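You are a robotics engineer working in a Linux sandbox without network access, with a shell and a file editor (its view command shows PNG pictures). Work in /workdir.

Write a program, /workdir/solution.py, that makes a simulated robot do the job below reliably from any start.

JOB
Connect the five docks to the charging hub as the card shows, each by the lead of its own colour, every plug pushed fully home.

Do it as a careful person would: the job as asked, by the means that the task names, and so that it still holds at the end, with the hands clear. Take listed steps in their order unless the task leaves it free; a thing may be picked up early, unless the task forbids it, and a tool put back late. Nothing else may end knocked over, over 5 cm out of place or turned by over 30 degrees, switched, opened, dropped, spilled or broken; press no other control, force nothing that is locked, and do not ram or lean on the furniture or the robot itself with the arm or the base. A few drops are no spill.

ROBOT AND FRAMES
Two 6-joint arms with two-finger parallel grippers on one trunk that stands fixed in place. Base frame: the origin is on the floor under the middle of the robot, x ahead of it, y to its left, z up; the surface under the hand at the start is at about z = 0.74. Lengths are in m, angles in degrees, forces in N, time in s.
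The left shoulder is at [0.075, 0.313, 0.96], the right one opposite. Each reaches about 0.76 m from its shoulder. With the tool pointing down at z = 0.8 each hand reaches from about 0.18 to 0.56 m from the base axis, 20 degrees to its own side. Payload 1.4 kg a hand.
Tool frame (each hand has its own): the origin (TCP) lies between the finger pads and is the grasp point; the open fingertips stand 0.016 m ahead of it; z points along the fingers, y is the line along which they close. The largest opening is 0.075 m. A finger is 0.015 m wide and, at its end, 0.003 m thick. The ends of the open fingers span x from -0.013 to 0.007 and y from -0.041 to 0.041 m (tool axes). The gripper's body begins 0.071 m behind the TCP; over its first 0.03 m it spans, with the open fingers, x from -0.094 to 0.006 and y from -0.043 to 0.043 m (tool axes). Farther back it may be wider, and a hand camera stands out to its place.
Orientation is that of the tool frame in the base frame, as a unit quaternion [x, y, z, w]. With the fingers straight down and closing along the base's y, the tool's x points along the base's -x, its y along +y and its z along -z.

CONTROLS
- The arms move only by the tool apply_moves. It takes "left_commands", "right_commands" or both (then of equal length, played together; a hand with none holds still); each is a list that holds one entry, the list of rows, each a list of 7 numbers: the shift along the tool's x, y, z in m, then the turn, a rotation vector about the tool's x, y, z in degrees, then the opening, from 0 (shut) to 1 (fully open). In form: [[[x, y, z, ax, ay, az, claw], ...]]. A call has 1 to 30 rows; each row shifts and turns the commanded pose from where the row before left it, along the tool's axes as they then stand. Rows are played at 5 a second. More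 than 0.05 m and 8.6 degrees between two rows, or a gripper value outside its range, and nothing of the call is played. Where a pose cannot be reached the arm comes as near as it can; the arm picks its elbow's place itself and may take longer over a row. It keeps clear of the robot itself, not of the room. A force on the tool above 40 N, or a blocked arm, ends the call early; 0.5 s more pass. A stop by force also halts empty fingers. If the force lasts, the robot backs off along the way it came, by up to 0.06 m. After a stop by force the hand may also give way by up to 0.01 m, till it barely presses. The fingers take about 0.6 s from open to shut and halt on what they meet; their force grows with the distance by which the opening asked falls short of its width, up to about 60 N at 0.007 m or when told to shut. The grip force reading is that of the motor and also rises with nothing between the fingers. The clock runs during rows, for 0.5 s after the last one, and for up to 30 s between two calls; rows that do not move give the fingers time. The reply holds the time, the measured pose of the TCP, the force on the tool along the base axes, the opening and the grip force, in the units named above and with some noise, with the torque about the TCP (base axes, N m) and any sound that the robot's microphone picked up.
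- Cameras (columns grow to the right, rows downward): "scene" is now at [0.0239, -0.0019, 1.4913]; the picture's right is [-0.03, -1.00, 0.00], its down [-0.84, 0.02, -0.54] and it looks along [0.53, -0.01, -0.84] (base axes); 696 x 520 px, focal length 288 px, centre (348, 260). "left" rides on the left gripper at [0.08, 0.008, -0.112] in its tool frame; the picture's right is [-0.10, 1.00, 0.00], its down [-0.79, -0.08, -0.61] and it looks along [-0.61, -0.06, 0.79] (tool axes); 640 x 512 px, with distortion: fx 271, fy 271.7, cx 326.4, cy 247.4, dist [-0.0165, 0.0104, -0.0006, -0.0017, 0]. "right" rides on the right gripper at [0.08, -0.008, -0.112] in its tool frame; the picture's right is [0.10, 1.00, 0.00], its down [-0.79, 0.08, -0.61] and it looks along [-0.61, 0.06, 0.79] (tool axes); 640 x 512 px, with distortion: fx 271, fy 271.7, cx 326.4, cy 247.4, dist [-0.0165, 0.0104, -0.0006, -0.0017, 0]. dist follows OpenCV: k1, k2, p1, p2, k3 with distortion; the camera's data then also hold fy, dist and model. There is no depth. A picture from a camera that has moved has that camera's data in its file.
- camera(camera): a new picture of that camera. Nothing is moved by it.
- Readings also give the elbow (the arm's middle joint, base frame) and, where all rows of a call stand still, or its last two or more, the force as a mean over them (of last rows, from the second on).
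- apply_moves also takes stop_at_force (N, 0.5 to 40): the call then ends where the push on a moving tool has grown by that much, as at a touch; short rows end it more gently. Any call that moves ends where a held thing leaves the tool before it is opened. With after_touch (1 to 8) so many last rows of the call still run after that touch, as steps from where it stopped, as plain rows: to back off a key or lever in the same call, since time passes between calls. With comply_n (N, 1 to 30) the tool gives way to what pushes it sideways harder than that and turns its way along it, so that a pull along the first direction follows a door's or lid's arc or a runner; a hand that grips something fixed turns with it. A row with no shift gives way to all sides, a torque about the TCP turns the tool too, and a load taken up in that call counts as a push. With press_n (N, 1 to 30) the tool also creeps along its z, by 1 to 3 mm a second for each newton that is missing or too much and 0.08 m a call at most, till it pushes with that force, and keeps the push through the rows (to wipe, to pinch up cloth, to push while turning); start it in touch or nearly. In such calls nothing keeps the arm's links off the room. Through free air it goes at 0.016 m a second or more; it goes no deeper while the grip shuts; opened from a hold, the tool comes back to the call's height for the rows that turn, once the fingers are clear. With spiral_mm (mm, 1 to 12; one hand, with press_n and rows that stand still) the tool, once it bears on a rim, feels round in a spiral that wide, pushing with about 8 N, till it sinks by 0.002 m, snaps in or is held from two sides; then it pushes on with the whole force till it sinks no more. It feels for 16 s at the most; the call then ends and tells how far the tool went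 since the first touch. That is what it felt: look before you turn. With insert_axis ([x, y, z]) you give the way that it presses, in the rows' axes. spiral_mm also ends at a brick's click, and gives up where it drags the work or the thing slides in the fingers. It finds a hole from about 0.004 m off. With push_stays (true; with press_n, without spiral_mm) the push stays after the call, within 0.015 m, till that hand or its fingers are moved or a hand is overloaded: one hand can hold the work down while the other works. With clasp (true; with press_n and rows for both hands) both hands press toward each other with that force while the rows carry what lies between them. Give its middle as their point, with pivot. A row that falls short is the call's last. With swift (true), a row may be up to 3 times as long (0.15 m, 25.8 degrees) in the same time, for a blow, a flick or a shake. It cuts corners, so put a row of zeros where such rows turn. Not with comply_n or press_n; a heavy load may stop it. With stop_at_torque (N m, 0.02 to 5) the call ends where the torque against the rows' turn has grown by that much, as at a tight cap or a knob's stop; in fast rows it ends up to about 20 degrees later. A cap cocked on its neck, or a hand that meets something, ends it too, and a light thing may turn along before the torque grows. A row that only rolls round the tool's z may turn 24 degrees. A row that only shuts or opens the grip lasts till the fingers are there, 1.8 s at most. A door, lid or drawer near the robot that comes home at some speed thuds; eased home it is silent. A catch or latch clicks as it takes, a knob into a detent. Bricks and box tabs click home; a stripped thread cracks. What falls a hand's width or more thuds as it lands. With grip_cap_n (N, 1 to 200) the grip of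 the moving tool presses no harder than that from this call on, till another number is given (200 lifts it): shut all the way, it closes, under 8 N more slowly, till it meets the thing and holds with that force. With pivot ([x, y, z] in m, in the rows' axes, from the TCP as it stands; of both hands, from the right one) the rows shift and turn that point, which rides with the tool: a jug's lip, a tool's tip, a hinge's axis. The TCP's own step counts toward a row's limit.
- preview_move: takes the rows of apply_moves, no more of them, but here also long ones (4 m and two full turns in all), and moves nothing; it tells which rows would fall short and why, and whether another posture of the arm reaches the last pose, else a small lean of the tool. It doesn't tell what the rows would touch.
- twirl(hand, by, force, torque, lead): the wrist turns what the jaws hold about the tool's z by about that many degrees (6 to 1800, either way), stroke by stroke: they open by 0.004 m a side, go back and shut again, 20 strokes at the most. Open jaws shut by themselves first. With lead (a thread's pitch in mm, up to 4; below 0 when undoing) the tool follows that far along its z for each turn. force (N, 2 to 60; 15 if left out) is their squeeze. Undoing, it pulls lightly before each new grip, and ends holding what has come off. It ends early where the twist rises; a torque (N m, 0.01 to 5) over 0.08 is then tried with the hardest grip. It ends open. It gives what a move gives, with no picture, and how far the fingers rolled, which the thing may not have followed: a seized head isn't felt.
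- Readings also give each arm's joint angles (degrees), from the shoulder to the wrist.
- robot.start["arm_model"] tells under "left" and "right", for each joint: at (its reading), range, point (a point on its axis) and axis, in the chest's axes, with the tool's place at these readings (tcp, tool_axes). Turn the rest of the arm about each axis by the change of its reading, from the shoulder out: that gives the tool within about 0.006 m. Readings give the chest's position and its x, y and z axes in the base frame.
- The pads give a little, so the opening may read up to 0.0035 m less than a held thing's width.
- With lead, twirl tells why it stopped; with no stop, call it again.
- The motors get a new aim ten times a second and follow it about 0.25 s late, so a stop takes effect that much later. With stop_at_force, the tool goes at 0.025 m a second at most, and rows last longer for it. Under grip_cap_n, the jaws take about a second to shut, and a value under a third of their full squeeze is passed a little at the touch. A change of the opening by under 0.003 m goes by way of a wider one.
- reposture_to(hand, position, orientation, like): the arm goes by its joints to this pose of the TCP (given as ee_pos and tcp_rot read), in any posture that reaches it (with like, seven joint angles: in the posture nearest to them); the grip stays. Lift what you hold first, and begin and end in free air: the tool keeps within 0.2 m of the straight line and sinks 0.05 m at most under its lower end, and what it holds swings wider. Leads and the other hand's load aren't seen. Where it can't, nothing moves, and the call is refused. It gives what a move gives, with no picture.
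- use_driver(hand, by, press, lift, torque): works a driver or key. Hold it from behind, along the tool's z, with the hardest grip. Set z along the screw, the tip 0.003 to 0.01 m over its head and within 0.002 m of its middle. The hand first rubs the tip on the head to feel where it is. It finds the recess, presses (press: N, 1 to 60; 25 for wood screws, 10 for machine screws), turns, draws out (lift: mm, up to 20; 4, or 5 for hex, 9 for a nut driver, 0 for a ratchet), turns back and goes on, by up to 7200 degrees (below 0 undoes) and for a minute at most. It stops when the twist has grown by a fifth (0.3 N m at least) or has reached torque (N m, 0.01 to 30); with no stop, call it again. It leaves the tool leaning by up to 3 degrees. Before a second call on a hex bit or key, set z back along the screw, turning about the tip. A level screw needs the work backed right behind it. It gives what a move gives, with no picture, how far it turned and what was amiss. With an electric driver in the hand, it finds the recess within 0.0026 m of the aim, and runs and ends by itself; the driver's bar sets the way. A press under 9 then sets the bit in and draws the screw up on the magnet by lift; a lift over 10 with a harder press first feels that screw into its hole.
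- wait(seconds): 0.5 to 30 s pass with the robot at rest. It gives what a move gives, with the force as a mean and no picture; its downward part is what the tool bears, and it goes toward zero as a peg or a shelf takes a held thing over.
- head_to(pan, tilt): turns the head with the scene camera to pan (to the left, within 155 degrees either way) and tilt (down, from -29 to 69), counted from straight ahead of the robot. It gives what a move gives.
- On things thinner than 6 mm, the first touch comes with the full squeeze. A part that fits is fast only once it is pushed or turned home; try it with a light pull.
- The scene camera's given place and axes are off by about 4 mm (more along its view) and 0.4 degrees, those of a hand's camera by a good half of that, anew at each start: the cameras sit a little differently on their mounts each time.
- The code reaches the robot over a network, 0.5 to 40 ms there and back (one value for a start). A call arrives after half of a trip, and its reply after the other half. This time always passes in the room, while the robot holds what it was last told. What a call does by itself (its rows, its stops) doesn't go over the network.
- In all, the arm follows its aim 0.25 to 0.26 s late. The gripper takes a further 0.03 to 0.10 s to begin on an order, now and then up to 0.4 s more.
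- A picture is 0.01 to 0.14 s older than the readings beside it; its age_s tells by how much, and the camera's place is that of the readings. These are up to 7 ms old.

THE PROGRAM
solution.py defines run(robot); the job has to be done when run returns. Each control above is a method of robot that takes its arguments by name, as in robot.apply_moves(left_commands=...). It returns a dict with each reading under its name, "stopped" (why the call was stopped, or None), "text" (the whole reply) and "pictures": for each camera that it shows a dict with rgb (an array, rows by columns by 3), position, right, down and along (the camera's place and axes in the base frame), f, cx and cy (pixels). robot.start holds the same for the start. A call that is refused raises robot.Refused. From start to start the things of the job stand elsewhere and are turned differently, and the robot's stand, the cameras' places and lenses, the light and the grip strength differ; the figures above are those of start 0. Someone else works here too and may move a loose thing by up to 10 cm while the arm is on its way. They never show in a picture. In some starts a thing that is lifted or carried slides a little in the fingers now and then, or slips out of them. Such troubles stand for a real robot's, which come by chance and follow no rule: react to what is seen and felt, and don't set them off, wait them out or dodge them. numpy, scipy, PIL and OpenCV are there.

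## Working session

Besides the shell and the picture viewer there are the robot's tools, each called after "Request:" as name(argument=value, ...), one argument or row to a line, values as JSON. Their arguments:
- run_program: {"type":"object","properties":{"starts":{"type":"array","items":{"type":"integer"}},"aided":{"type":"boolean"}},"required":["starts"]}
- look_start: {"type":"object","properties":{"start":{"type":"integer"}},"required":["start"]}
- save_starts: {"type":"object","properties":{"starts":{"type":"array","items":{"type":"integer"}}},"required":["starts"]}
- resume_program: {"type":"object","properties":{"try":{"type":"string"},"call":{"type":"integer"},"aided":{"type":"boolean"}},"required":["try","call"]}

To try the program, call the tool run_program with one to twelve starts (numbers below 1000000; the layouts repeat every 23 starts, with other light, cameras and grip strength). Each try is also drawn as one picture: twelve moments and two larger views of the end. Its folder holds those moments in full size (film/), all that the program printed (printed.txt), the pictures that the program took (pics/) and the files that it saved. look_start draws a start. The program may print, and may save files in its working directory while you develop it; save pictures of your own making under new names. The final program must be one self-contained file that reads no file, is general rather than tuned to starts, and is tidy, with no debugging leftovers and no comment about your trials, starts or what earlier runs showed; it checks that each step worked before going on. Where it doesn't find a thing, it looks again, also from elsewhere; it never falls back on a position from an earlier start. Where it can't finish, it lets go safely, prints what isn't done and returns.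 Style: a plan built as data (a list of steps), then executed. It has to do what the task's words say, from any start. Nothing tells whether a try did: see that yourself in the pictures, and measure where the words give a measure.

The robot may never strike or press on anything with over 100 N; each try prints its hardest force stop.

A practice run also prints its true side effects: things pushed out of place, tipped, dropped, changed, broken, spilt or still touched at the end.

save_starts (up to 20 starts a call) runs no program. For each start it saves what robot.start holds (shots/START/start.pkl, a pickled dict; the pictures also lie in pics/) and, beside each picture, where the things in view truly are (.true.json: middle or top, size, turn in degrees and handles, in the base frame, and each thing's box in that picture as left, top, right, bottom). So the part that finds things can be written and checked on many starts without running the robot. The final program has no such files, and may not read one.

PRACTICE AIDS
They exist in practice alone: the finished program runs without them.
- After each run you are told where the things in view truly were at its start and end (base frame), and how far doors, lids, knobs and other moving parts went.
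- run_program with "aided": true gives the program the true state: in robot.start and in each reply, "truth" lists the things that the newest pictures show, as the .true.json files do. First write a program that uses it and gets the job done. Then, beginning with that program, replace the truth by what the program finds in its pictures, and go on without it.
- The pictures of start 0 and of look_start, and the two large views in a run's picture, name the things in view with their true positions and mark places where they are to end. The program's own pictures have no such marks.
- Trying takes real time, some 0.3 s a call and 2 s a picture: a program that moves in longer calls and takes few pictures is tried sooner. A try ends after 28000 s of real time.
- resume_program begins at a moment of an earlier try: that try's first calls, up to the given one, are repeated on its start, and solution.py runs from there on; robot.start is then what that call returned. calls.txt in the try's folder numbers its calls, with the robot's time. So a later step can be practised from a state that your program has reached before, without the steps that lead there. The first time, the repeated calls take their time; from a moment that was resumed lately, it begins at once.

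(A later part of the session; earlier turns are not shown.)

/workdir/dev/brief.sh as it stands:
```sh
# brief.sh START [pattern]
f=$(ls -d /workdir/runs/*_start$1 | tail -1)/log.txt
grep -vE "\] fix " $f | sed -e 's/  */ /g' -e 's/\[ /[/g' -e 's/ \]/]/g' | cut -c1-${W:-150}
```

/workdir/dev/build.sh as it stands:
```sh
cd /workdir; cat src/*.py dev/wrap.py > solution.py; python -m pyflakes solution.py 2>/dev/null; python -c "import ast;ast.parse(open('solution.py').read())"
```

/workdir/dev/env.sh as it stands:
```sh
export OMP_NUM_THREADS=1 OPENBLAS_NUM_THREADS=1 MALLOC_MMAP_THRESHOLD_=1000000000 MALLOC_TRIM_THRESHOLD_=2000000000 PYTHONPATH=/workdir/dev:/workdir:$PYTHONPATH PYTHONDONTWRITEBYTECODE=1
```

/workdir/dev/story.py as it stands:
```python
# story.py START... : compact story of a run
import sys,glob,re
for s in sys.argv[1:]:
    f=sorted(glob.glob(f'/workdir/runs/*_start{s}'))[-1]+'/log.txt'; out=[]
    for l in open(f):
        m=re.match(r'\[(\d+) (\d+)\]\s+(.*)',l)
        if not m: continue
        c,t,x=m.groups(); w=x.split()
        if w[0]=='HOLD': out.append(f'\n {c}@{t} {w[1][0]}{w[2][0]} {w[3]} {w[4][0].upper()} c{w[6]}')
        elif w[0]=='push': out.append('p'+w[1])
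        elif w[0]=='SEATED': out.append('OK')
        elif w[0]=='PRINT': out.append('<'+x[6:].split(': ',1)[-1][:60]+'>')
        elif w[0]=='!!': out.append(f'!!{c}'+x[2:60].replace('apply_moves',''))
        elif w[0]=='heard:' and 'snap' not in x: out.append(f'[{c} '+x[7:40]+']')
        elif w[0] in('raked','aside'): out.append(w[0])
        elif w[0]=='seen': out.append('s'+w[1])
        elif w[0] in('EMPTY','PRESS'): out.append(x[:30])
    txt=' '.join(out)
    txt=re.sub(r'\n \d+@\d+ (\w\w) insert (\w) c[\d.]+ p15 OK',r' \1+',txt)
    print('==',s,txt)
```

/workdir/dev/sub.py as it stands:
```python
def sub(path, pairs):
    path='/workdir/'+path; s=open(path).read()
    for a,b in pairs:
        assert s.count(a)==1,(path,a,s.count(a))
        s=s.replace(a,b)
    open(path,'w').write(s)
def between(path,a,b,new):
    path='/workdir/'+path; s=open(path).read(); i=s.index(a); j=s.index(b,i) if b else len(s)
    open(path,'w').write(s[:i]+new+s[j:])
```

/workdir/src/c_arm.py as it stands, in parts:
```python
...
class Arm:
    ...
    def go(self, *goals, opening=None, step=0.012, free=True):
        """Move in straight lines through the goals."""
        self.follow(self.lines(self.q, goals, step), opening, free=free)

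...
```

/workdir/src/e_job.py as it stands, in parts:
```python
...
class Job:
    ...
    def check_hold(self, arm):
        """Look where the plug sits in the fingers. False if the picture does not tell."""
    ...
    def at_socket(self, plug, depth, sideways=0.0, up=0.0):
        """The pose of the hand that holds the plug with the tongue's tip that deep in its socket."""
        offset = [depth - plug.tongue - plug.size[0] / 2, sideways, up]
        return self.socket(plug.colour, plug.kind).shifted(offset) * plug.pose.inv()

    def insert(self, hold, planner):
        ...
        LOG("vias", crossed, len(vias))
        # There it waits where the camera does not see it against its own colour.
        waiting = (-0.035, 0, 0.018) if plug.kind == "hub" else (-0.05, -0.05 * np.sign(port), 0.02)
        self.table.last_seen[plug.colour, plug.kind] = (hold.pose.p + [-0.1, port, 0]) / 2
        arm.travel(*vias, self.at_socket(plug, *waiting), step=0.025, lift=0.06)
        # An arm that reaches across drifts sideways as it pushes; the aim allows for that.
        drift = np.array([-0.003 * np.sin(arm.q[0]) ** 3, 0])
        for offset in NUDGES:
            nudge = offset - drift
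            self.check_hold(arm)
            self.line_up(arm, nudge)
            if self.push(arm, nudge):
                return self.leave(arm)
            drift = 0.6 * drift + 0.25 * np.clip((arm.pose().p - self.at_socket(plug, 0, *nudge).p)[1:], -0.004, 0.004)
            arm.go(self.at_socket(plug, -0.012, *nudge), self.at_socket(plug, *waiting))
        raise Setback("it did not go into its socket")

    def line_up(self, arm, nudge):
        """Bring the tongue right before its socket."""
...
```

```bash
cd /workdir && W=190 sh dev/brief.sh 201 | awk -F'[][ ]' '$2>=104 && $2<=160' | grep -v "close \|down " | cut -c1-170; echo; W=190 sh dev/brief.sh 211 | awk -F'[][ ]' '$2>=117 && $2<=168' | grep -v "close \|down " | cut -c1-170; echo;  W=190 sh dev/brief.sh 204 | awk -F'[][ ]' '$2>=246' | grep -v "close \|down " | cut -c1-170
```

```text
[104 196] hover rake rh93(109,376,z6,a-120) rd84(179,335,z5,a-116) [-3.457 -8.3951 -3.6786]
[106 201] hover insert rd89(181,336,z4,a-116) rh93(109,377,z5,a-119) [-3.5592 -5.2328 -2.017]
[106 201] HOLD red hub insert left cost 3.0 [0.1083 0.3903 0.0181] tilt 35 heading -89 None
[110 209] took gap 18.1 [-2.268 0.7517 -1.9973] height -1.0 plug z 5.4
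[112 211] held 4 fit 0.37 [-1.4 0.2 -6.8] [0.1 3.8 0.4] front 5.7 rear z 0.3 | free 0.27 [0.3 -0. 2.5]
[112 211] vias False 1
[115 220] held 1 fit 0.33 [-1.7 -0.2 0.5] [0.1 0.1 0.] front 7.4 rear z -0.2 | free 0.39 [-2.1 -0.4 4.1]
[124 230] close! [-2.2 -0.2 -0.8]
[125 234] push 15 [-5.4 2.2 -7.6] [1.6 1.2] tongue 9.5
[127 236] held 3 fit 0.29 [-1.5 -0.3 4.5] [0.1 -8.7 0.5] front 10.0 rear z -3.7 | free 0.41 [-1.5 -0.3 4.5]
[131 243] push 15 [-6.9 1.4 -7.5] [0.4 3.] tongue 9.5
[133 244] held 3 fit 0.28 [-2.2 -0.2 3.8] [0.2 -6.6 0.3] front 10.6 rear z -3.4 | free 0.40 [-2.2 -0.2 3.8]
[137 251] push 15 [-7.5 0.3 -7.7] [-0.1 1.6] tongue 9.5
[139 253] held 3 fit 0.25 [-2.9 -0.2 3.7] [0.2 -6.3 0.3] front 11.2 rear z -3.4 | free 0.37 [-2.9 -0.2 3.7]
[145 262] push 15 [-8.1 -1.9 -6.6] [1. 3.2] tongue 9.5
[147 264] held 3 fit 0.24 [-2.5 -0.4 3.5] [0.1 -9.2 0.2] front 11.2 rear z -2.8 | free 0.36 [-2.5 -0.4 3.5]
[151 271] push 15 [-7.1 -0.5 -7.5] [-0.8 3.4] tongue 9.5
[152 273] PRINT connect red hub: it did not go into its socket
[152 273] aside False [-0.0828 0.0752 0.0234]
[158 280] hover insert rh61(-52,88,z6,a-39) [1.5418 0.2227 0.7691]
[160 283] hover insert rh88(-52,86,z5,a-36) [0.2792 0.3141 -0.8037]
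[160 283] HOLD red hub insert left cost 1.0 [-0.0617 0.0933 0.0185] tilt 25 heading -36 None

[117 268] hover insert yd65(-20,312,z7,a50) [-3.7635 -2.6218 -2.2449]
[119 272] hover insert yd65(-20,312,z7,a50) [-0.7487 1.3912 -2.3129]
[119 272] HOLD yellow dock insert left cost 3.9 [-0.0324 0.3077 0.0184] tilt 30 heading 20 None
[122 278] took gap 14.6 [-0.4389 -10.2144 2.5244] height 3.5 plug z 6.6
[124 279] held 0 fit 0.49 [-0.2 -0.1 -0.4] [-0.4 -0.1 -0.2] front 2.6 rear z -1.9 | free 0.53 [1.2 -0.2 -2.]
[124 279] vias False 1
[125 286] heard: pop
[127 286] held 0 fit 0.00 [0. 0. 0.] [0. 0. 0.] front 2.6 rear z -1.9 | free 0.00 [0. 0. 0.]
[133 296] push 15 [0.8 -0.1 -1.5] [1.1 1.2] tongue 10.5
[135 299] held 0 fit 0.00 [0. 0. 0.] [0. 0. 0.] front 2.6 rear z -1.9 | free 0.00 [0. 0. 0.]
[141 309] push 15 [1.5 1.3 -0.6] [0.7 2.4] tongue 10.5
[143 312] held 0 fit 0.00 [0. 0. 0.] [0. 0. 0.] front 2.6 rear z -1.9 | free 0.00 [0. 0. 0.]
[147 320] push 15 [1.6 0.2 -2.] [0.1 0.4] tongue 10.5
[149 322] held 0 fit 0.00 [0. 0. 0.] [0. 0. 0.] front 2.6 rear z -1.9 | free 0.00 [0. 0. 0.]
[155 332] push 15 [1.4 1.1 -4.] [1.2 1.9] tongue 10.5
[157 335] held 0 fit 0.00 [0. 0. 0.] [0. 0. 0.] front 2.6 rear z -1.9 | free 0.00 [0. 0. 0.]
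[161 343] push 15 [1.4 1.8 -4.3] [-1.5 2.6] tongue 10.5
[162 345] PRINT connect yellow dock: it did not go into its socket
[162 345] aside False [-0.0867 0.1249 0.0222]
[168 353] EMPTY ('blue', 'dock')

[247 467] hover insert od94(88,-286,z6,a36) [-6.0826 -1.1552 -3.86]
[247 467] HOLD orange dock insert right cost 3.7 [0.0818 -0.2989 0.0178] tilt 40 heading 66 None
[254 478] took gap 12.7 [-1.025 -0.5903 -0.8119] height 0.2 plug z 5.6
[256 480] held 0 fit 0.50 [4.6 0.3 0.8] [-0.1 -0.9 0.9] front 0.5 rear z -6.4 | free 0.47 [2.2 0.2 0.4]
[256 480] vias False 1
[258 486] held 0 fit 0.40 [-0.3 0.1 0.1] [0. 0.4 -0.1] front 0.8 rear z -6.5 | free 0.40 [-1.1 0. 0.4]
[264 496] push 15 [-4.4 -1.5 -0.4] [1. 1.2] tongue 6.5
[266 498] held 0 fit 0.36 [-0.1 0.2 0.4] [-0.1 -0.6 -0.] front 0.9 rear z -6.8 | free 0.36 [-1.2 0.2 1.]
[272 508] push 15 [-4.8 -1. -0.5] [1. 2.1] tongue 6.5
[274 511] held 0 fit 0.55 [1. -0.5 0.1] [0.1 0.7 -0.1] front -0.1 rear z -7.0 | free 0.53 [0.2 -0.4 0.3]
[278 518] push 15 [-5.4 -1. -3.7] [0.8 0.2] tongue 6.5
[280 521] held 0 fit 0.57 [0.2 -0. -0.] [0.1 -0.1 -0.1] front -0.3 rear z -7.0 | free 0.55 [-0. 0. 0.1]
[286 531] push 15 [-4.1 -0.7 -1.6] [1.9 2.2] tongue 6.5
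[288 533] held 0 fit 0.53 [0.6 -0. -0.] [0.1 -0.6 0.] front -0.8 rear z -6.8 | free 0.53 [0.9 -0. -0.1]
[292 541] heard: snap
[292 541] push 15 [1.3 -0.8 -0.4] [-0.6 2.2] tongue 6.5
[292 541] SEATED orange dock
[303 560] PRINT Not connected: nothing
[303 560] real 1423 cpu 80
```

```bash
cd /workdir && . dev/env.sh && cat > /tmp/ed.py <<'EOF'
import sys; sys.path.insert(0,'dev')
from sub import sub, between
sub('src/e_job.py',[('''            nudge = offset - drift
            self.check_hold(arm)
''','''            nudge, seen = offset - drift, self.check_hold(arm)
'''),
('''            arm.go(self.at_socket(plug, -0.012, *nudge), self.at_socket(plug, *waiting))
''','''            arm.go(self.at_socket(plug, -0.012, *nudge), self.at_socket(plug, *waiting))
            if not seen:
                break
''')])
EOF
python /tmp/ed.py; sh dev/build.sh
```

```text
(no output)
```

Request:
run_program(
  starts=[212,213,214,215,216,217,218,219,220,221,222,225],
)

```text
start 212: the program ran to its end; ended at 492 s after 255 calls; force stops 0; side effects: none; picture: runs/024_start212/film.png
truly, at the start (base frame, m): blue charging lead middle [0.514, 0.452, 0.742]; blue hub plug middle [0.449, 0.361, 0.746], turned 166.0 degrees; blue dock plug middle [0.53, 0.342, 0.746], turned 166.0 degrees; red charging lead middle [0.747, 0.365, 0.742]; red dock plug middle [0.781, 0.26, 0.746], turned 176.0 degrees; yellow charging lead middle [0.382, 0.26, 0.742]; yellow hub plug middle [0.32, 0.167, 0.746], turned 168.0 degrees; yellow dock plug middle [0.402, 0.149, 0.746], turned 168.0 degrees; green charging lead middle [0.477, -0.457, 0.742]; green hub plug middle [0.386, -0.386, 0.746], turned 31.0 degrees; green dock plug middle [0.461, -0.347,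 0.746], turned 31.0 degrees; orange charging lead middle [0.558, -0.528, 0.744]; orange hub plug middle [0.552, -0.417, 0.746], turned -10.0 degrees; orange dock plug middle [0.628, -0.449, 0.746], turned -26.0 degrees; cordless pepper mill middle [0.559, 0.152, 0.862], turned -90.0 degrees; cordless milk whisk middle [0.559, 0.072, 0.872], turned -90.0 degrees
truly, at the end (base frame, m): blue charging lead middle [0.372, 0.092, 0.752]; blue hub plug middle [0.47, -0.038, 0.77], turned -91.0 degrees; blue dock plug middle [0.469, 0.232, 0.77], turned -90.0 degrees; red charging lead middle [0.368, 0.119, 0.753]; red hub plug middle [0.47, -0.006, 0.77], turned -91.0 degrees; red dock plug middle [0.469, 0.152, 0.77], turned -90.0 degrees; yellow charging lead middle [0.365, -0.016, 0.748]; yellow hub plug middle [0.47, -0.102, 0.77], turned -90.0 degrees; yellow dock plug middle [0.471, 0.072, 0.77], turned -90.0 degrees; green charging lead middle [0.362, -0.222, 0.749]; green hub plug middle [0.47, -0.134, 0.77], turned -90.0 degrees; green dock plug middle [0.471, -0.292, 0.77], turned -90.0 degrees; orange charging lead middle [0.37, -0.165, 0.75]; orange hub plug middle [0.47, -0.07, 0.77], turned -89.0 degrees; orange dock plug middle [0.469, -0.212, 0.77], turned -90.0 degrees; cordless wine opener middle [0.559, -0.292, 0.875], turned -90.0 degrees
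Not connected: nothing

start 213: the program ran to its end; ended at 409 s after 219 calls; force stops 0; side effects: none; picture: runs/024_start213/film.png
truly, at the start (base frame, m): blue charging lead middle [0.478, 0.449, 0.742]; blue hub plug middle [0.441, 0.343, 0.746], turned -177.0 degrees; blue dock plug middle [0.525, 0.348, 0.746], turned -177.0 degrees; red charging lead middle [0.613, 0.453, 0.742]; red hub plug middle [0.594, 0.343, 0.746], turned -168.0 degrees; red dock plug middle [0.676, 0.362, 0.746], turned -168.0 degrees; yellow charging lead middle [0.35, 0.382, 0.742]; yellow hub plug middle [0.328, 0.272, 0.746], turned -169.0 degrees; yellow dock plug middle [0.41, 0.288, 0.746], turned -169.0 degrees; green charging lead middle [0.345, -0.403, 0.742]; green hub plug middle [0.357, -0.292, 0.746], turned -28.0 degrees; green dock plug middle [0.431, -0.331, 0.746], turned -28.0 degrees; orange charging lead middle [0.452, -0.502, 0.742]; orange hub plug middle [0.448, -0.39, 0.746], turned -20.0 degrees; orange dock plug middle [0.527, -0.419, 0.746], turned -20.0 degrees; cordless wine opener middle [0.559, -0.292, 0.875], turned -90.0 degrees
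truly, at the end (base frame, m): blue charging lead middle [0.373, 0.095, 0.751]; blue hub plug middle [0.47, -0.038, 0.77], turned -91.0 degrees; blue dock plug middle [0.469, 0.232, 0.77], turned -89.0 degrees; red charging lead middle [0.369, 0.096, 0.751]; red hub plug middle [0.47, -0.006, 0.77], turned -91.0 degrees; red dock plug middle [0.469, 0.152, 0.77], turned -90.0 degrees; yellow charging lead middle [0.366, -0.021, 0.748]; yellow hub plug middle [0.47, -0.102, 0.77], turned -90.0 degrees; yellow dock plug middle [0.471, 0.072, 0.77], turned -90.0 degrees; green charging lead middle [0.37, -0.207, 0.748]; green hub plug middle [0.47, -0.134, 0.77], turned -88.0 degrees; green dock plug middle [0.471, -0.292, 0.77], turned -90.0 degrees; orange charging lead middle [0.368, -0.157, 0.751]; orange hub plug middle [0.47, -0.07, 0.77], turned -89.0 degrees; orange dock plug middle [0.469, -0.212, 0.77], turned -90.0 degrees; cordless wine opener middle [0.559, -0.292, 0.875], turned -90.0 degrees
Not connected: nothing

start 214: the program ran to its end; ended at 415 s after 222 calls; force stops 0; side effects: none; picture: runs/024_start214/film.png
truly, at the start (base frame, m): blue charging lead middle [0.429, 0.458, 0.742]; blue hub plug middle [0.447, 0.347, 0.746], turned -149.0 degrees; blue dock plug middle [0.518, 0.391, 0.746], turned -149.0 degrees; red charging lead middle [0.616, 0.41, 0.742]; red hub plug middle [0.56, 0.313, 0.746], turned 172.0 degrees; red dock plug middle [0.643, 0.303, 0.746], turned 172.0 degrees; yellow charging lead middle [0.327, 0.327, 0.742]; yellow hub plug middle [0.313, 0.215, 0.746], turned -165.0 degrees; yellow dock plug middle [0.394, 0.237, 0.746], turned -165.0 degrees; green charging lead middle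 [0.412, -0.435, 0.743]; green hub plug middle [0.343, -0.315, 0.746], turned 24.0 degrees; green dock plug middle [0.42, -0.281, 0.746], turned 24.0 degrees; orange charging lead middle [0.511, -0.494, 0.742]; orange hub plug middle [0.461, -0.393, 0.746], turned 4.0 degrees; orange dock plug middle [0.545, -0.388, 0.746], turned 5.0 degrees; cordless flashlight middle [0.559, -0.212, 0.854], turned -90.0 degrees
truly, at the end (base frame, m): blue charging lead middle [0.393, 0.088, 0.75]; blue hub plug middle [0.47, -0.038, 0.77], turned -92.0 degrees; blue dock plug middle [0.469, 0.232, 0.77], turned -89.0 degrees; red charging lead middle [0.367, 0.093, 0.751]; red hub plug middle [0.47, -0.006, 0.77], turned -92.0 degrees; red dock plug middle [0.469, 0.153, 0.77], turned -93.0 degrees; yellow charging lead middle [0.366, -0.018, 0.748]; yellow hub plug middle [0.47, -0.102, 0.77], turned -90.0 degrees; yellow dock plug middle [0.471, 0.072, 0.77], turned -90.0 degrees; green charging lead middle [0.321, -0.222, 0.742]; green hub plug middle [0.47, -0.135, 0.77], turned -87.0 degrees; green dock plug middle [0.471, -0.292, 0.77], turned -90.0 degrees; orange charging lead middle [0.364, -0.141, 0.751]; orange hub plug middle [0.47, -0.07, 0.77], turned -91.0 degrees; orange dock plug middle [0.469, -0.212, 0.77], turned -91.0 degrees; cordless wine opener middle [0.559, -0.292, 0.875], turned -90.0 degrees
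Not connected: nothing

start 215: the program ran to its end; ended at 484 s after 264 calls; force stops 0; side effects: none; picture: runs/024_start215/film.png
truly, at the start (base frame, m): blue charging lead middle [0.353, 0.318, 0.742]; blue hub plug middle [0.334, 0.207, 0.746], turned -168.0 degrees; blue dock plug middle [0.415, 0.226, 0.746], turned -168.0 degrees; red charging lead middle [0.675, 0.437, 0.742]; red hub plug middle [0.647, 0.328, 0.746], turned -172.0 degrees; red dock plug middle [0.73, 0.341, 0.746], turned -172.0 degrees; yellow charging lead middle [0.426, 0.414, 0.743]; yellow hub plug middle [0.385, 0.309, 0.746], turned -180.0 degrees; yellow dock plug middle [0.469, 0.31, 0.746], turned -179.0 degrees; green charging lead middle [0.361, -0.44, 0.742]; green hub plug middle [0.353, -0.328, 0.746], turned -18.0 degrees; green dock plug middle [0.433, -0.353, 0.746], turned -18.0 degrees; orange charging lead middle [0.684, -0.364, 0.742]; orange hub plug middle [0.673, -0.252, 0.746], turned -16.0 degrees; orange dock plug middle [0.753, -0.277, 0.746], turned -16.0 degrees; cordless flashlight middle [0.559, -0.212, 0.854], turned -90.0 degrees
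truly, at the end (base frame, m): blue charging lead middle [0.378, 0.097, 0.748]; blue hub plug middle [0.47, -0.038, 0.77], turned -91.0 degrees; blue dock plug middle [0.469, 0.232, 0.77], turned -89.0 degrees; red charging lead middle [0.369, 0.101, 0.751]; red hub plug middle [0.47, -0.006, 0.77], turned -92.0 degrees; red dock plug middle [0.469, 0.152, 0.77], turned -90.0 degrees; yellow charging lead middle [0.363, -0.01, 0.753]; yellow hub plug middle [0.47, -0.102, 0.77], turned -90.0 degrees; yellow dock plug middle [0.471, 0.072, 0.77], turned -90.0 degrees; green charging lead middle [0.375, -0.197, 0.749]; green hub plug middle [0.47, -0.135, 0.77], turned -88.0 degrees; green dock plug middle [0.469, -0.292, 0.77], turned -90.0 degrees; orange charging lead middle [0.369, -0.174, 0.751]; orange hub plug middle [0.47, -0.07, 0.77], turned -89.0 degrees; orange dock plug middle [0.469, -0.212, 0.77], turned -90.0 degrees; cordless wine opener middle [0.559, -0.292, 0.875], turned -90.0 degrees
Not connected: nothing

start 216: the program ran to its end; ended at 445 s after 240 calls; force stops 0; side effects: none; picture: runs/024_start216/film.png
truly, at the start (base frame, m): blue charging lead middle [0.494, 0.364, 0.742]; blue hub plug middle [0.447, 0.262, 0.746], turned 178.0 degrees; blue dock plug middle [0.531, 0.259, 0.746], turned 178.0 degrees; red charging lead middle [0.621, 0.401, 0.742]; red hub plug middle [0.613, 0.289, 0.746], turned -162.0 degrees; red dock plug middle [0.692, 0.316, 0.746], turned -162.0 degrees; yellow charging lead middle [0.379, 0.326, 0.742]; yellow hub plug middle [0.317, 0.233, 0.746], turned 168.0 degrees; yellow dock plug middle [0.399, 0.215, 0.746], turned 168.0 degrees; green charging lead middle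 [0.305, -0.433, 0.742]; green hub plug middle [0.337, -0.325, 0.746], turned -38.0 degrees; green dock plug middle [0.403, -0.377, 0.746], turned -38.0 degrees; orange charging lead middle [0.599, -0.55, 0.742]; orange hub plug middle [0.568, -0.442, 0.746], turned -6.0 degrees; orange dock plug middle [0.651, -0.451, 0.746], turned -6.0 degrees; cordless wine opener middle [0.559, -0.342, 0.875], turned -90.0 degrees
truly, at the end (base frame, m): blue charging lead middle [0.373, 0.046, 0.751]; blue hub plug middle [0.47, -0.088, 0.77], turned -91.0 degrees; blue dock plug middle [0.469, 0.182, 0.77], turned -88.0 degrees; red charging lead middle [0.366, 0.043, 0.751]; red hub plug middle [0.47, -0.056, 0.77], turned -91.0 degrees; red dock plug middle [0.469, 0.102, 0.77], turned -90.0 degrees; yellow charging lead middle [0.365, -0.069, 0.748]; yellow hub plug middle [0.47, -0.152, 0.77], turned -91.0 degrees; yellow dock plug middle [0.471, 0.022, 0.77], turned -90.0 degrees; green charging lead middle [0.372, -0.245, 0.748]; green hub plug middle [0.47, -0.184, 0.769], turned -90.0 degrees; green dock plug middle [0.471, -0.342, 0.77], turned -91.0 degrees; orange charging lead middle [0.37, -0.215, 0.751]; orange hub plug middle [0.47, -0.121, 0.77], turned -87.0 degrees; orange dock plug middle [0.469, -0.262, 0.77], turned -91.0 degrees; cordless wine opener middle [0.559, -0.342, 0.875], turned -90.0 degrees
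Not connected: nothing

start 217: the program ran to its end; ended at 503 s after 271 calls; force stops 1, the hardest at 40 N; side effects: none; picture: runs/024_start217/film.png
truly, at the start (base frame, m): blue charging lead middle [0.434, 0.321, 0.744]; blue hub plug middle [0.363, 0.21, 0.746], turned -174.0 degrees; blue dock plug middle [0.446, 0.22, 0.746], turned -174.0 degrees; red charging lead middle [0.699, 0.454, 0.742]; red hub plug middle [0.642, 0.357, 0.746], turned 172.0 degrees; red dock plug middle [0.726, 0.346, 0.746], turned 172.0 degrees; yellow charging lead middle [0.38, 0.403, 0.742]; yellow hub plug middle [0.357, 0.293, 0.746], turned -170.0 degrees; yellow dock plug middle [0.44, 0.308, 0.746], turned -170.0 degrees; green charging lead middle [0.483, -0.504, 0.742]; green hub plug middle [0.39, -0.441, 0.746], turned 34.0 degrees; green dock plug middle [0.46, -0.394, 0.746], turned 34.0 degrees; orange charging lead middle [0.601, -0.487, 0.742]; orange hub plug middle [0.522, -0.408, 0.746], turned 23.0 degrees; orange dock plug middle [0.599, -0.376, 0.746], turned 23.0 degrees; cordless wine opener middle [0.559, -0.292, 0.875], turned -90.0 degrees
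truly, at the end (base frame, m): blue charging lead middle [0.38, 0.125, 0.748]; blue hub plug middle [0.47, -0.038, 0.77], turned -91.0 degrees; blue dock plug middle [0.469, 0.232, 0.77], turned -90.0 degrees; red charging lead middle [0.367, 0.113, 0.749]; red hub plug middle [0.47, -0.006, 0.769], turned -92.0 degrees; red dock plug middle [0.469, 0.152, 0.77], turned -90.0 degrees; yellow charging lead middle [0.378, -0.012, 0.754]; yellow hub plug middle [0.47, -0.102, 0.77], turned -91.0 degrees; yellow dock plug middle [0.471, 0.072, 0.77], turned -90.0 degrees; green charging lead middle [0.371, -0.209, 0.749]; green hub plug middle [0.47, -0.134, 0.77], turned -90.0 degrees; green dock plug middle [0.471, -0.292, 0.77], turned -90.0 degrees; orange charging lead middle [0.37, -0.174, 0.75]; orange hub plug middle [0.47, -0.071, 0.77], turned -87.0 degrees; orange dock plug middle [0.469, -0.212, 0.77], turned -90.0 degrees; cordless wine opener middle [0.559, -0.292, 0.875], turned -90.0 degrees
Not connected: nothing

start 218: the program ran to its end; ended at 435 s after 235 calls; force stops 0; side effects: none; picture: runs/024_start218/film.png
truly, at the start (base frame, m): blue charging lead middle [0.408, 0.335, 0.742]; blue hub plug middle [0.371, 0.229, 0.746], turned -178.0 degrees; blue dock plug middle [0.455, 0.234, 0.746], turned -178.0 degrees; red charging lead middle [0.634, 0.368, 0.742]; red hub plug middle [0.593, 0.264, 0.746], turned -179.0 degrees; red dock plug middle [0.677, 0.266, 0.746], turned -179.0 degrees; yellow charging lead middle [0.332, 0.317, 0.734]; yellow hub plug middle [0.325, 0.189, 0.746], turned 178.0 degrees; yellow dock plug middle [0.409, 0.186, 0.746], turned 178.0 degrees; green charging lead middle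 [0.436, -0.395, 0.742]; green hub plug middle [0.341, -0.335, 0.746], turned 36.0 degrees; green dock plug middle [0.409, -0.285, 0.746], turned 36.0 degrees; orange charging lead middle [0.558, -0.578, 0.742]; orange hub plug middle [0.511, -0.476, 0.746], turned 3.0 degrees; orange dock plug middle [0.595, -0.473, 0.746], turned 3.0 degrees; cordless flashlight middle [0.559, -0.262, 0.854], turned -90.0 degrees
truly, at the end (base frame, m): blue charging lead middle [0.373, 0.032, 0.749]; blue hub plug middle [0.47, -0.088, 0.77], turned -91.0 degrees; blue dock plug middle [0.469, 0.182, 0.77], turned -90.0 degrees; red charging lead middle [0.363, 0.036, 0.75]; red hub plug middle [0.47, -0.056, 0.77], turned -90.0 degrees; red dock plug middle [0.469, 0.102, 0.77], turned -90.0 degrees; yellow charging lead middle [0.342, -0.122, 0.75]; yellow hub plug middle [0.47, -0.152, 0.77], turned -90.0 degrees; yellow dock plug middle [0.471, 0.022, 0.77], turned -90.0 degrees; green charging lead middle [0.371, -0.263, 0.75]; green hub plug middle [0.47, -0.184, 0.77], turned -90.0 degrees; green dock plug middle [0.471, -0.342, 0.77], turned -90.0 degrees; orange charging lead middle [0.371, -0.224, 0.752]; orange hub plug middle [0.47, -0.12, 0.77], turned -89.0 degrees; orange dock plug middle [0.469, -0.262, 0.77], turned -90.0 degrees; cordless wine opener middle [0.559, -0.342, 0.875], turned -90.0 degrees
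Not connected: nothing

start 219: the program ran to its end; ended at 398 s after 219 calls; force stops 0; side effects: none; picture: runs/024_start219/film.png
truly, at the start (base frame, m): blue charging lead middle [0.505, 0.371, 0.743]; blue hub plug middle [0.454, 0.272, 0.746], turned 174.0 degrees; blue dock plug middle [0.538, 0.265, 0.746], turned 176.0 degrees; red charging lead middle [0.552, 0.376, 0.742]; red hub plug middle [0.5, 0.277, 0.746], turned 174.0 degrees; red dock plug middle [0.583, 0.27, 0.746], turned 174.0 degrees; yellow charging lead middle [0.361, 0.286, 0.742]; yellow hub plug middle [0.345, 0.175, 0.746], turned -166.0 degrees; yellow dock plug middle [0.427, 0.195, 0.746], turned -166.0 degrees; green charging lead middle [0.377, -0.509, 0.742]; green hub plug middle [0.372, -0.397, 0.746], turned -20.0 degrees; green dock plug middle [0.451, -0.425, 0.746], turned -20.0 degrees; orange charging lead middle [0.587, -0.533, 0.742]; orange hub plug middle [0.553, -0.426, 0.746], turned -4.0 degrees; orange dock plug middle [0.636, -0.433, 0.746], turned -4.0 degrees; cordless flashlight middle [0.559, -0.262, 0.854], turned -90.0 degrees
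truly, at the end (base frame, m): blue charging lead middle [0.383, 0.053, 0.749]; blue hub plug middle [0.47, -0.088, 0.77], turned -91.0 degrees; blue dock plug middle [0.469, 0.182, 0.77], turned -90.0 degrees; red charging lead middle [0.367, 0.04, 0.75]; red hub plug middle [0.47, -0.056, 0.77], turned -91.0 degrees; red dock plug middle [0.469, 0.102, 0.77], turned -90.0 degrees; yellow charging lead middle [0.366, -0.069, 0.748]; yellow hub plug middle [0.47, -0.152, 0.77], turned -90.0 degrees; yellow dock plug middle [0.471, 0.022, 0.77], turned -90.0 degrees; green charging lead middle [0.374, -0.246, 0.748]; green hub plug middle [0.47, -0.185, 0.77], turned -88.0 degrees; green dock plug middle [0.471, -0.342, 0.77], turned -90.0 degrees; orange charging lead middle [0.369, -0.213, 0.751]; orange hub plug middle [0.47, -0.12, 0.77], turned -90.0 degrees; orange dock plug middle [0.469, -0.262, 0.77], turned -90.0 degrees; cordless wine opener middle [0.559, -0.342, 0.875], turned -90.0 degrees
Not connected: nothing

start 220: the program ran to its end; ended at 463 s after 254 calls; force stops 0; side effects: none; picture: runs/024_start220/film.png
truly, at the start (base frame, m): blue charging lead middle [0.426, 0.315, 0.744]; blue hub plug middle [0.367, 0.195, 0.746], turned -169.0 degrees; blue dock plug middle [0.45, 0.213, 0.746], turned -169.0 degrees; red charging lead middle [0.687, 0.376, 0.742]; red hub plug middle [0.608, 0.296, 0.746], turned 158.0 degrees; yellow charging lead middle [0.403, 0.42, 0.742]; yellow hub plug middle [0.332, 0.333, 0.746], turned 163.0 degrees; yellow dock plug middle [0.412, 0.308, 0.746], turned 163.0 degrees; green charging lead middle [0.365, -0.436, 0.742]; green hub plug middle [0.343, -0.326, 0.746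], turned -11.0 degrees; green dock plug middle [0.425, -0.341, 0.746], turned -11.0 degrees; orange charging lead middle [0.542, -0.48, 0.742]; orange hub plug middle [0.509, -0.373, 0.746], turned -4.0 degrees; orange dock plug middle [0.592, -0.381, 0.746], turned -4.0 degrees; cordless wine opener middle [0.559, -0.292, 0.875], turned -90.0 degrees; cordless flashlight middle [0.559, -0.212, 0.854], turned -90.0 degrees
truly, at the end (base frame, m): blue charging lead middle [0.366, 0.121, 0.749]; blue hub plug middle [0.47, -0.038, 0.77], turned -90.0 degrees; blue dock plug middle [0.469, 0.232, 0.77], turned -90.0 degrees; red charging lead middle [0.369, 0.104, 0.751]; red hub plug middle [0.47, -0.006, 0.77], turned -90.0 degrees; red dock plug middle [0.469, 0.152, 0.77], turned -90.0 degrees; yellow charging lead middle [0.362, -0.009, 0.754]; yellow hub plug middle [0.47, -0.101, 0.77], turned -93.0 degrees; yellow dock plug middle [0.471, 0.072, 0.77], turned -90.0 degrees; green charging lead middle [0.37, -0.208, 0.749]; green hub plug middle [0.47, -0.134, 0.77], turned -89.0 degrees; green dock plug middle [0.471, -0.292, 0.77], turned -90.0 degrees; orange charging lead middle [0.369, -0.161, 0.751]; orange hub plug middle [0.47, -0.07, 0.77], turned -89.0 degrees; orange dock plug middle [0.469, -0.212, 0.77], turned -90.0 degrees; cordless wine opener middle [0.559, -0.292, 0.875], turned -90.0 degrees
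Not connected: nothing

start 221: the program ran to its end; ended at 454 s after 240 calls; force stops 0; side effects: none; picture: runs/024_start221/film.png
truly, at the start (base frame, m): blue charging lead middle [0.41, 0.295, 0.745]; blue hub plug middle [0.321, 0.194, 0.746], turned -174.0 degrees; blue dock plug middle [0.404, 0.204, 0.746], turned -174.0 degrees; red charging lead middle [0.689, 0.395, 0.742]; red hub plug middle [0.644, 0.292, 0.746], turned 178.0 degrees; red dock plug middle [0.728, 0.291, 0.746], turned 178.0 degrees; yellow charging lead middle [0.331, 0.364, 0.742]; yellow hub plug middle [0.338, 0.253, 0.746], turned -155.0 degrees; yellow dock plug middle [0.414, 0.288, 0.746], turned -155.0 degrees; green charging lead middle [0.348, -0.44, 0.742]; green hub plug middle [0.323, -0.331, 0.746], turned -9.0 degrees; green dock plug middle [0.406, -0.344, 0.746], turned -9.0 degrees; orange charging lead middle [0.633, -0.478, 0.742]; orange hub plug middle [0.606, -0.369, 0.746], turned -8.0 degrees; cordless flashlight middle [0.559, -0.212, 0.854], turned -90.0 degrees; cordless wine opener middle [0.559, -0.292, 0.875], turned -90.0 degrees
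truly, at the end (base frame, m): blue charging lead middle [0.385, 0.165, 0.75]; blue hub plug middle [0.47, -0.038, 0.77], turned -91.0 degrees; blue dock plug middle [0.469, 0.232, 0.77], turned -89.0 degrees; red charging lead middle [0.38, 0.148, 0.755]; red hub plug middle [0.47, -0.006, 0.77], turned -91.0 degrees; red dock plug middle [0.469, 0.152, 0.77], turned -90.0 degrees; yellow charging lead middle [0.366, -0.019, 0.748]; yellow hub plug middle [0.47, -0.102, 0.77], turned -90.0 degrees; yellow dock plug middle [0.471, 0.072, 0.77], turned -90.0 degrees; green charging lead middle [0.369, -0.207, 0.749]; green hub plug middle [0.47, -0.134, 0.77], turned -90.0 degrees; green dock plug middle [0.47, -0.292, 0.77], turned -90.0 degrees; orange charging lead middle [0.37, -0.175, 0.75]; orange hub plug middle [0.47, -0.07, 0.77], turned -90.0 degrees; orange dock plug middle [0.469, -0.212, 0.77], turned -90.0 degrees; cordless wine opener middle [0.559, -0.292, 0.875], turned -90.0 degrees
Not connected: nothing

start 222: the program ran to its end; ended at 511 s after 260 calls; force stops 0; side effects: none; picture: runs/024_start222/film.png
truly, at the start (base frame, m): blue charging lead middle [0.489, 0.489, 0.742]; blue hub plug middle [0.44, 0.388, 0.746], turned 176.0 degrees; blue dock plug middle [0.524, 0.384, 0.746], turned 176.0 degrees; red charging lead middle [0.694, 0.453, 0.742]; red hub plug middle [0.635, 0.357, 0.746], turned 170.0 degrees; red dock plug middle [0.718, 0.344, 0.746], turned 170.0 degrees; yellow charging lead middle [0.375, 0.373, 0.742]; yellow hub plug middle [0.314, 0.28, 0.746], turned 169.0 degrees; yellow dock plug middle [0.396, 0.263, 0.746], turned 169.0 degrees; green charging lead middle [0.335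, -0.349, 0.742]; green hub plug middle [0.361, -0.24, 0.746], turned -35.0 degrees; green dock plug middle [0.43, -0.287, 0.746], turned -35.0 degrees; orange charging lead middle [0.661, -0.44, 0.742]; cordless flashlight middle [0.559, -0.162, 0.854], turned -90.0 degrees; cordless wine opener middle [0.559, -0.242, 0.875], turned -90.0 degrees; cordless milk whisk middle [0.559, 0.122, 0.872], turned -90.0 degrees
truly, at the end (base frame, m): blue charging lead middle [0.362, 0.15, 0.75]; blue hub plug middle [0.47, 0.012, 0.77], turned -91.0 degrees; blue dock plug middle [0.469, 0.282, 0.77], turned -89.0 degrees; red charging lead middle [0.364, 0.17, 0.752]; red hub plug middle [0.47, 0.045, 0.771], turned -93.0 degrees; red dock plug middle [0.469, 0.202, 0.77], turned -89.0 degrees; yellow charging lead middle [0.365, 0.034, 0.748]; yellow hub plug middle [0.47, -0.052, 0.77], turned -91.0 degrees; yellow dock plug middle [0.471, 0.122, 0.77], turned -90.0 degrees; green charging lead middle [0.375, -0.143, 0.748]; green hub plug middle [0.47, -0.084, 0.77], turned -89.0 degrees; green dock plug middle [0.471, -0.242, 0.77], turned -90.0 degrees; orange charging lead middle [0.368, -0.112, 0.751]; orange hub plug middle [0.47, -0.02, 0.77], turned -90.0 degrees; orange dock plug middle [0.469, -0.162, 0.77], turned -90.0 degrees; cordless salt mill middle [0.559, 0.282, 0.862], turned -90.0 degrees
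Not connected: nothing

start 225: the program ran to its end; ended at 649 s after 329 calls; force stops 0; side effects: none; picture: runs/024_start225/film.png
truly, at the start (base frame, m): blue charging lead middle [0.502, 0.327, 0.742]; blue hub plug middle [0.447, 0.229, 0.746], turned 172.0 degrees; blue dock plug middle [0.53, 0.219, 0.746], turned 172.0 degrees; red charging lead middle [0.654, 0.33, 0.742]; red hub plug middle [0.615, 0.225, 0.746], turned -179.0 degrees; red dock plug middle [0.699, 0.229, 0.746], turned -179.0 degrees; yellow charging lead middle [0.406, 0.172, 0.743]; yellow hub plug middle [0.366, 0.091, 0.746], turned 149.0 degrees; yellow dock plug middle [0.438, 0.047, 0.746], turned 149.0 degrees; green charging lead middle [0.421, -0.561, 0.742]; green hub plug middle [0.4, -0.45, 0.746], turned -11.0 degrees; green dock plug middle [0.482, -0.467, 0.746], turned -11.0 degrees; orange charging lead middle [0.612, -0.618, 0.742]; orange hub plug middle [0.544, -0.528, 0.746], turned 15.0 degrees; orange dock plug middle [0.626, -0.507, 0.746], turned 15.0 degrees; cordless wine opener middle [0.559, -0.392, 0.875], turned -90.0 degrees
truly, at the end (base frame, m): blue charging lead middle [0.376, -0.018, 0.75]; blue hub plug middle [0.47, -0.138, 0.77], turned -91.0 degrees; blue dock plug middle [0.469, 0.132, 0.77], turned -89.0 degrees; red charging lead middle [0.37, 0.01, 0.749]; red hub plug middle [0.47, -0.106, 0.77], turned -91.0 degrees; red dock plug middle [0.469, 0.052, 0.77], turned -90.0 degrees; yellow charging lead middle [0.373, -0.152, 0.749]; yellow hub plug middle [0.47, -0.202, 0.77], turned -90.0 degrees; yellow dock plug middle [0.471, -0.028, 0.77], turned -89.0 degrees; green charging lead middle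 [0.377, -0.289, 0.748]; green hub plug middle [0.47, -0.234, 0.769], turned -89.0 degrees; green dock plug middle [0.47, -0.392, 0.77], turned -91.0 degrees; orange charging lead middle [0.365, -0.287, 0.752]; orange hub plug middle [0.47, -0.171, 0.771], turned -88.0 degrees; orange dock plug middle [0.469, -0.312, 0.77], turned -90.0 degrees; cordless wine opener middle [0.559, -0.392, 0.875], turned -90.0 degrees
Not connected: nothing
```

```bash
cd /workdir/dev && . ./env.sh && python story.py 212 213 214 215 216 217 218 219 220 221 222 225 | cut -c1-700; grep -h "\] card" ../runs/024_start*/log.txt | sed "s/[':]//g"
```

```text
== 212 s4 s3 s1 s0  yh+ s2  yd+  bh+ s1  bd+ 
 102@193 rh rake L c4.5 raked s1  rh+ s1  rd+ 
 152@297 gh shift R c2.9  gh+ s3 s4 
 186@360 gd rake R c3.9 raked s3 s4  gd+  oh+ s4  od+ <nothing>
== 213 s4 s3 s1 s0 
 23@52 yh insert L c0.1 p15 p19 p22 OK s0  yd+  bh+ s1  bd+  rh+ s1  rd+  gh+ s3 
 160@303 gd insert R c0.3 p15 p19 OK  oh+ s4  od+ <nothing>
== 214 s4 s3 s1 s0  yh+ s0  yd+ 
 68@127 bh insert L c0.1 p15 p15 OK s1  bd+  rh+ s1  rd+  gh+ s3  gd+  oh+ s4  od+ <nothing>
== 215 s4 s3 s1 s0 
 23@52 bh insert L c0.1 <it is not seen in the fingers> aside  bh+ s0  bd+  yh+ s0 s1 s2  yd+  rh+ s1 
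 138@250 rd rake L c4.5 raked s0 s1  rd+  gh+ s3  gd+ 
 202@363 oh rake R c4.7 raked s3  oh+ s4 
 232@422 od rake R c4.8 raked s3 s4  od+ <nothing>
== 216 s4 s3 s1 s0  yh+ s0  yd+  bh+ s1 
 85@161 bd insert L c4.0 p15 p15 OK  rh+ s1 
 130@243 rd insert L c0.3 p15 p19 p22 p15 OK  gh+ s3  gd+  oh+ s4  od+ <nothing>
== 217 s4 s3 s1 s0  bh+ s0  bd+ 
 58@114 yh insert L c0.6 !!61  stopped in row 1 (left hand): the force on th p15 OK s0  yd+ 
 95@181 rh rake L c3.8 raked s1 s0 
 111@210 rh shift L c3.1  rh+ s1 
 141@268 rd rake L c4.5 raked s0  rd+ 
 170@324 gh shift R c3.0  gh+ s3 s4  gd+  oh+ s4  od+ <nothing>
== 218 s4 s3 s1 s0  yh+ s0  yd+  bh+ s0 s1 s2  bd+  rh+ s1 
 121@227 rd insert L c0.7 <it sits badly in the fingers> aside  rd+  gh+ s5 
 174@324 gd insert R c2.9 p15 p19 OK  oh+ s4  od+ <nothing>
== 219 s4 s3 s1 s0  yh+ s0  yd+  bh+ s1  bd+  rh+ s1  rd+  gh+ s3  gd+  oh+ s4  od+ <nothing>
== 220 s4 s3 s1 s0  bh+ s0  bd+ 
 56@110 yh insert L c2.3 p15 p15 p15 p15 OK s0  yd+ 
 115@207 rh rake L c3.7 raked s1 s0 
 126@229 rh shift L c3.2  rh+ s1  rd+  gh+ s3  gd+  oh+ s4  od+ <nothing>
== 221 s4 s3 s1 s0  bh+ s0  bd+  yh+ s0  yd+ 
 99@189 rh insert L c2.7 p15 p15 OK s1  rd+  gh+ s3  gd+  oh+ s4 
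 207@391 od insert R c1.8 p15 p19 p22 p15 OK <nothing>
== 222 s4 s3 s1 s0  yh+ s0 
 40@84 yd insert L c0.3 p15 p19 OK  bh+ s1  bd+ 
 94@183 rh rake L c3.7 raked s1 s0 
 104@205 rh shift L c3.1 
 115@228 rh insert L c0.1 p15 p19 p22 p15 OK s1 
 146@284 rd insert L c1.9 p15 p19 p22 OK  gh+ s3  gd+ s4  oh+ s4 
 228@448 od insert R c0.7 p15 p19 p22 p15 OK <nothing>
== 225 s4 s3 s1 s0 
 23@53 yh shift L c3.0  yh+ s2  yd+  bh+ s1 
 93@186 bd insert L c2.2 <it sits badly in the fingers> aside  bd+  rh+ s1 
 148@277 rd insert L c0.8 p15 p19 OK  gh+ s3 s4  gd+ 
 200@377 oh rake R c3.8 raked s3 
 208@398 oh shift R c3.3 s3 s4 s5 s2 
 230@456 oh insert R c1.2 p15 p19 p22 p15 p19 p22 p15 p19 !!259  stopped in row 15 (right hand): the arm was b p22 p15 p19 p22 p15 p19 p22 <it did not go into its socket> aside 
 285@570 oh insert R c0.1 p15 p19 p22 OK s4  od+ <nothing>
[21 48] card {blue 2, red 1, yellow 4, green 5, orange 3} [0.4 0.4 0.4 0.4 0.4] [0.23 0.28 0.4  0.28 0.2 ]
[21 46] card {blue 2, red 1, yellow 4, green 5, orange 3} [0.2 0.2 0.4 0.4 0.4] [0.11 0.15 0.4  0.23 0.22]
[21 46] card {blue 2, red 1, yellow 4, green 5, orange 3} [0.4 0.4 0.4 0.4 0.4] [0.21 0.26 0.37 0.23 0.25]
[21 46] card {blue 2, red 1, yellow 4, green 5, orange 3} [0.2 0.2 0.2 0.2 0.2] [0.14 0.17 0.2  0.12 0.1 ]
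[21 44] card {blue 2, red 1, yellow 4, green 5, orange 3} [0.2 0.4 0.4 0.4 0.4] [0.1  0.29 0.4  0.26 0.24]
[21 44] card {blue 2, red 1, yellow 4, green 5, orange 3} [0.4 0.4 0.4 0.4 0.4] [0.16 0.28 0.4  0.2  0.15]
[21 44] card {blue 2, red 1, yellow 4, green 5, orange 3} [0.2 0.2 0.4 0.4 0.4] [0.09 0.12 0.37 0.23 0.24]
[21 45] card {blue 2, red 1, yellow 4, green 5, orange 3} [0.4 0.4 0.4 0.4 0.4] [0.29 0.3  0.4  0.3  0.23]
[21 44] card {blue 2, red 1, yellow 4, green 5, orange 3} [0.4 0.4 0.4 0.4 0.4] [0.29 0.38 0.4  0.28 0.3 ]
[21 46] card {blue 2, red 1, yellow 4, green 5, orange 3} [0.4 0.4 0.4 0.4 0.4] [0.22 0.23 0.32 0.25 0.19]
[21 46] card {blue 2, red 1, yellow 4, green 5, orange 3} [0.2 0.4 0.4 0.2 0.2] [0.09 0.29 0.4  0.15 0.14]
[21 45] card {blue 2, red 1, yellow 4, green 5, orange 3} [0.4 0.4 0.4 0.4 0.4] [0.23 0.22 0.33 0.24 0.17]
```

```bash
cd /workdir && W=190 sh dev/brief.sh 215 | awk -F'[][ ]' '$2>=184' | grep -v "close \|down \|hover\|seen" | cut -c1-150; echo; W=190 sh dev/brief.sh 225 | awk -F'[][ ]' '$2>=229 && $2<=305' | grep -v "close \|down \|hover\|seen" | cut -c1-150; ls runs/024_start215/pics | tail -22 | tr '\n' ' '; ls runs/024_start215/film
```

```text
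[187 338] HOLD green dock insert right cost 0.3 [-0.0593 -0.2835 0.0184] tilt 30 heading 11 None
[190 343] took gap 13.0 [0.1363 -0.1327 -1.7419] height -0.7 plug z 5.4
[192 344] held 0 fit 0.68 [-0.1 0.3 -0.2] [0.2 0.4 0.] front 6.2 rear z -5.7 | free 0.68 [0.6 0.3 -0.6]
[192 344] vias False 0
[194 347] held 0 fit 0.60 [0.4 0.2 0.] [0.1 -0.8 -0.2] front 5.9 rear z -5.5 | free 0.61 [0.5 0.2 -0.]
[198 354] heard: snap
[198 354] push 15 [9.1 1.8 -0.1] [0. 1.2] tongue 10.5
[198 354] SEATED green dock
[202 363] HOLD orange hub rake right cost 4.7 [0.1618 -0.318 0.0173] tilt 32 heading 26 [-0.1344 -0.4247 0.0173]
[205 374] raked [14.426 7.3882 -1.934] [4.7, 0.5, 3.5]
[210 384] HOLD orange hub insert right cost 0.7 [-0.0232 -0.3176 0.0185] tilt 25 heading 67 None
[213 390] took gap 16.7 [3.5247 -0.0705 1.5634] height 2.6 plug z 6.2
[215 391] held 0 fit 0.87 [2.9 0. -0.1] [-0.2 -2.3 0.3] front 4.7 rear z -2.6 | free 0.88 [2.7 -0.1 -0.]
[215 391] vias False 1
[218 399] held 0 fit 0.68 [0.2 -0.1 0.] [-0.1 -0.3 -0.2] front 4.5 rear z -2.5 | free 0.69 [0.2 -0.1 0.]
[226 410] heard: snap
[226 410] push 15 [8.1 -0.6 -0.5] [0.6 1.2] tongue 9.5
[226 410] SEATED orange hub
[232 422] HOLD orange dock rake right cost 4.8 [0.0612 -0.3191 0.0174] tilt 20 heading -11 [-0.116 -0.381 0.0173]
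[235 431] raked [11.8818 9.0597 -1.1894] [4.5, 1.1, 3.4]
[242 442] HOLD orange dock insert right cost 0.9 [0.0363 -0.3093 0.0178] tilt 40 heading 22 None
[245 448] took gap 12.9 [1.1818 -1.4337 -1.3952] height -0.4 plug z 5.4
[247 449] held 0 fit 0.71 [-0.5 0.1 0.] [-0.1 0.3 0.9] front 7.0 rear z -5.9 | free 0.71 [-0.6 0.1 0.1]
[247 449] vias False 1
[249 456] held 0 fit 0.57 [-0.4 0. 0.2] [-0.1 0.6 0.2] front 7.3 rear z -6.2 | free 0.61 [-0.3 0.1 0.2]
[253 463] heard: snap
[253 463] push 15 [4.6 0.4 -1.3] [0.3 1.2] tongue 6.5
[253 463] SEATED orange dock
[264 484] PRINT Not connected: nothing
[264 484] real 1143 cpu 66

[230 456] HOLD orange hub insert right cost 1.2 [-0.0901 -0.0987 0.0184] tilt 20 heading 105 None
[233 462] took gap 17.1 [0.2692 0.1254 -0.9878] height 0.0 plug z 8.0
[235 463] held 3 fit 0.50 [-4.3 0.2 5.4] [-0.2 -6.9 0.1] front 9.8 rear z -10.1 | free 0.62 [-4.3 0.2 5.4]
[235 463] vias False 0
[237 468] held 0 fit 0.60 [-0.3 -0.1 0.3] [-0.2 0.4 -0.3] front 10.1 rear z -10.5 | free 0.61 [-1.2 -0.1 1.2]
[241 476] push 15 [2.8 0.2 -1.1] [0.1 1.2] tongue 9.5
[242 480] push 19 [3.3 -1.9 -1.3] [0.1 1.2] tongue 9.5
[243 485] push 22 [2.7 -0.2 -1.2] [0.1 1.2] tongue 9.5
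[245 487] held 0 fit 0.60 [-0.3 0. 0.2] [-0.2 0.3 0.] front 10.4 rear z -10.7 | free 0.62 [-1. -0. 0.9]
[249 494] push 15 [2.6 1.7 -1.6] [0.1 2.3] tongue 9.5
[250 498] push 19 [3.4 -0.6 -1.7] [0.1 2.3] tongue 9.5
[251 503] push 22 [3.2 0.3 -1.5] [0.1 2.3] tongue 9.5
[253 504] held 0 fit 0.61 [-0.2 -0. 0.1] [0. 0.8 -0.1] front 10.7 rear z -11.0 | free 0.62 [-0.8 -0.1 0.7]
[257 512] push 15 [2.6 0.5 -0.2] [0. 0.6] tongue 9.5
[258 516] push 19 [2.8 0.9 0.2] [0. 0.6] tongue 9.5
[259 519] !! apply_moves stopped in row 15 (right hand): the arm was blocked (hand on something []
[259 519] push 22 [4.8 -1.4 0.5] [0. 0.6] tongue 9.5
[261 521] held 0 fit 0.61 [-0.2 -0. 0.2] [-0. 0.3 -0.] front 10.9 rear z -11.2 | free 0.62 [-0.6 -0.1 0.6]
[265 528] push 15 [3.1 -1.8 -1.] [1.5 1.4] tongue 9.5
[266 533] push 19 [3. -1.5 -0.7] [1.5 1.4] tongue 9.5
[267 537] push 22 [3.1 -1.3 -0.9] [1.5 1.4] tongue 9.5
[269 539] held 0 fit 0.60 [-0.2 -0.1 0.1] [0. 0.8 -0.1] front 11.2 rear z -11.4 | free 0.60 [-0.8 -0.1 0.6]
[273 546] push 15 [3.7 -0.7 -0.4] [-0.7 1.6] tongue 9.5
[274 551] push 19 [3.6 -0.2 -0.8] [-0.7 1.6] tongue 9.5
[275 555] push 22 [3.8 -0.7 -0.7] [-0.7 1.6] tongue 9.5
[276 557] PRINT connect orange hub: it did not go into its socket
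[276 557] aside False [-0.0756 -0.1002 0.0127]
[285 570] HOLD orange hub insert right cost 0.1 [-0.08 -0.0964 0.0185] tilt 25 heading 11 None
[288 575] took gap 16.9 [-0.9431 -0.0604 -1.5857] height -0.6 plug z 7.9
[290 577] held 0 fit 0.56 [5.6 0.5 1.2] [-0.4 -0.1 -0.4] front -0.5 rear z -7.0 | free 0.63 [2.1 0.3 3.2]
[290 577] vias False 0
[292 580] held 0 fit 0.52 [0. 0.1 0.1] [-0.1 0.5 -0.5] front -0.5 rear z -7.3 | free 0.54 [-1.7 0. 1.1]
[296 587] push 15 [9.9 0.4 -3.4] [0.2 1.2] tongue 9.5
[297 591] push 19 [10.5 -2.1 -2.9] [0.2 1.2] tongue 9.5
[298 596] heard: snap
[298 596] push 22 [13.3 0.2 -1.8] [0.2 1.2] tongue 9.5
[298 596] SEATED orange hub
[304 608] HOLD orange dock insert right cost 0.7 [0.1217 -0.3289 0.0184] tilt 30 heading -12 None
267_right.json 267_right.png 270_right.json 270_right.png 276_right.json 276_right.png 278_right.json 278_right.png 280_right.json 280_right.png 286_right.json 286_right.png 288_right.json 288_right.png 290_right.json 290_right.png 297_right.json 297_right.png 299_right.json 299_right.png 302_left.json 302_left.png 00_0s.png
01_24s.png
02_52s.png
03_70s.png
04_99s.png
05_124s.png
06_167s.png
07_211s.png
08_269s.png
09_319s.png
10_398s.png
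11_484s.png
```

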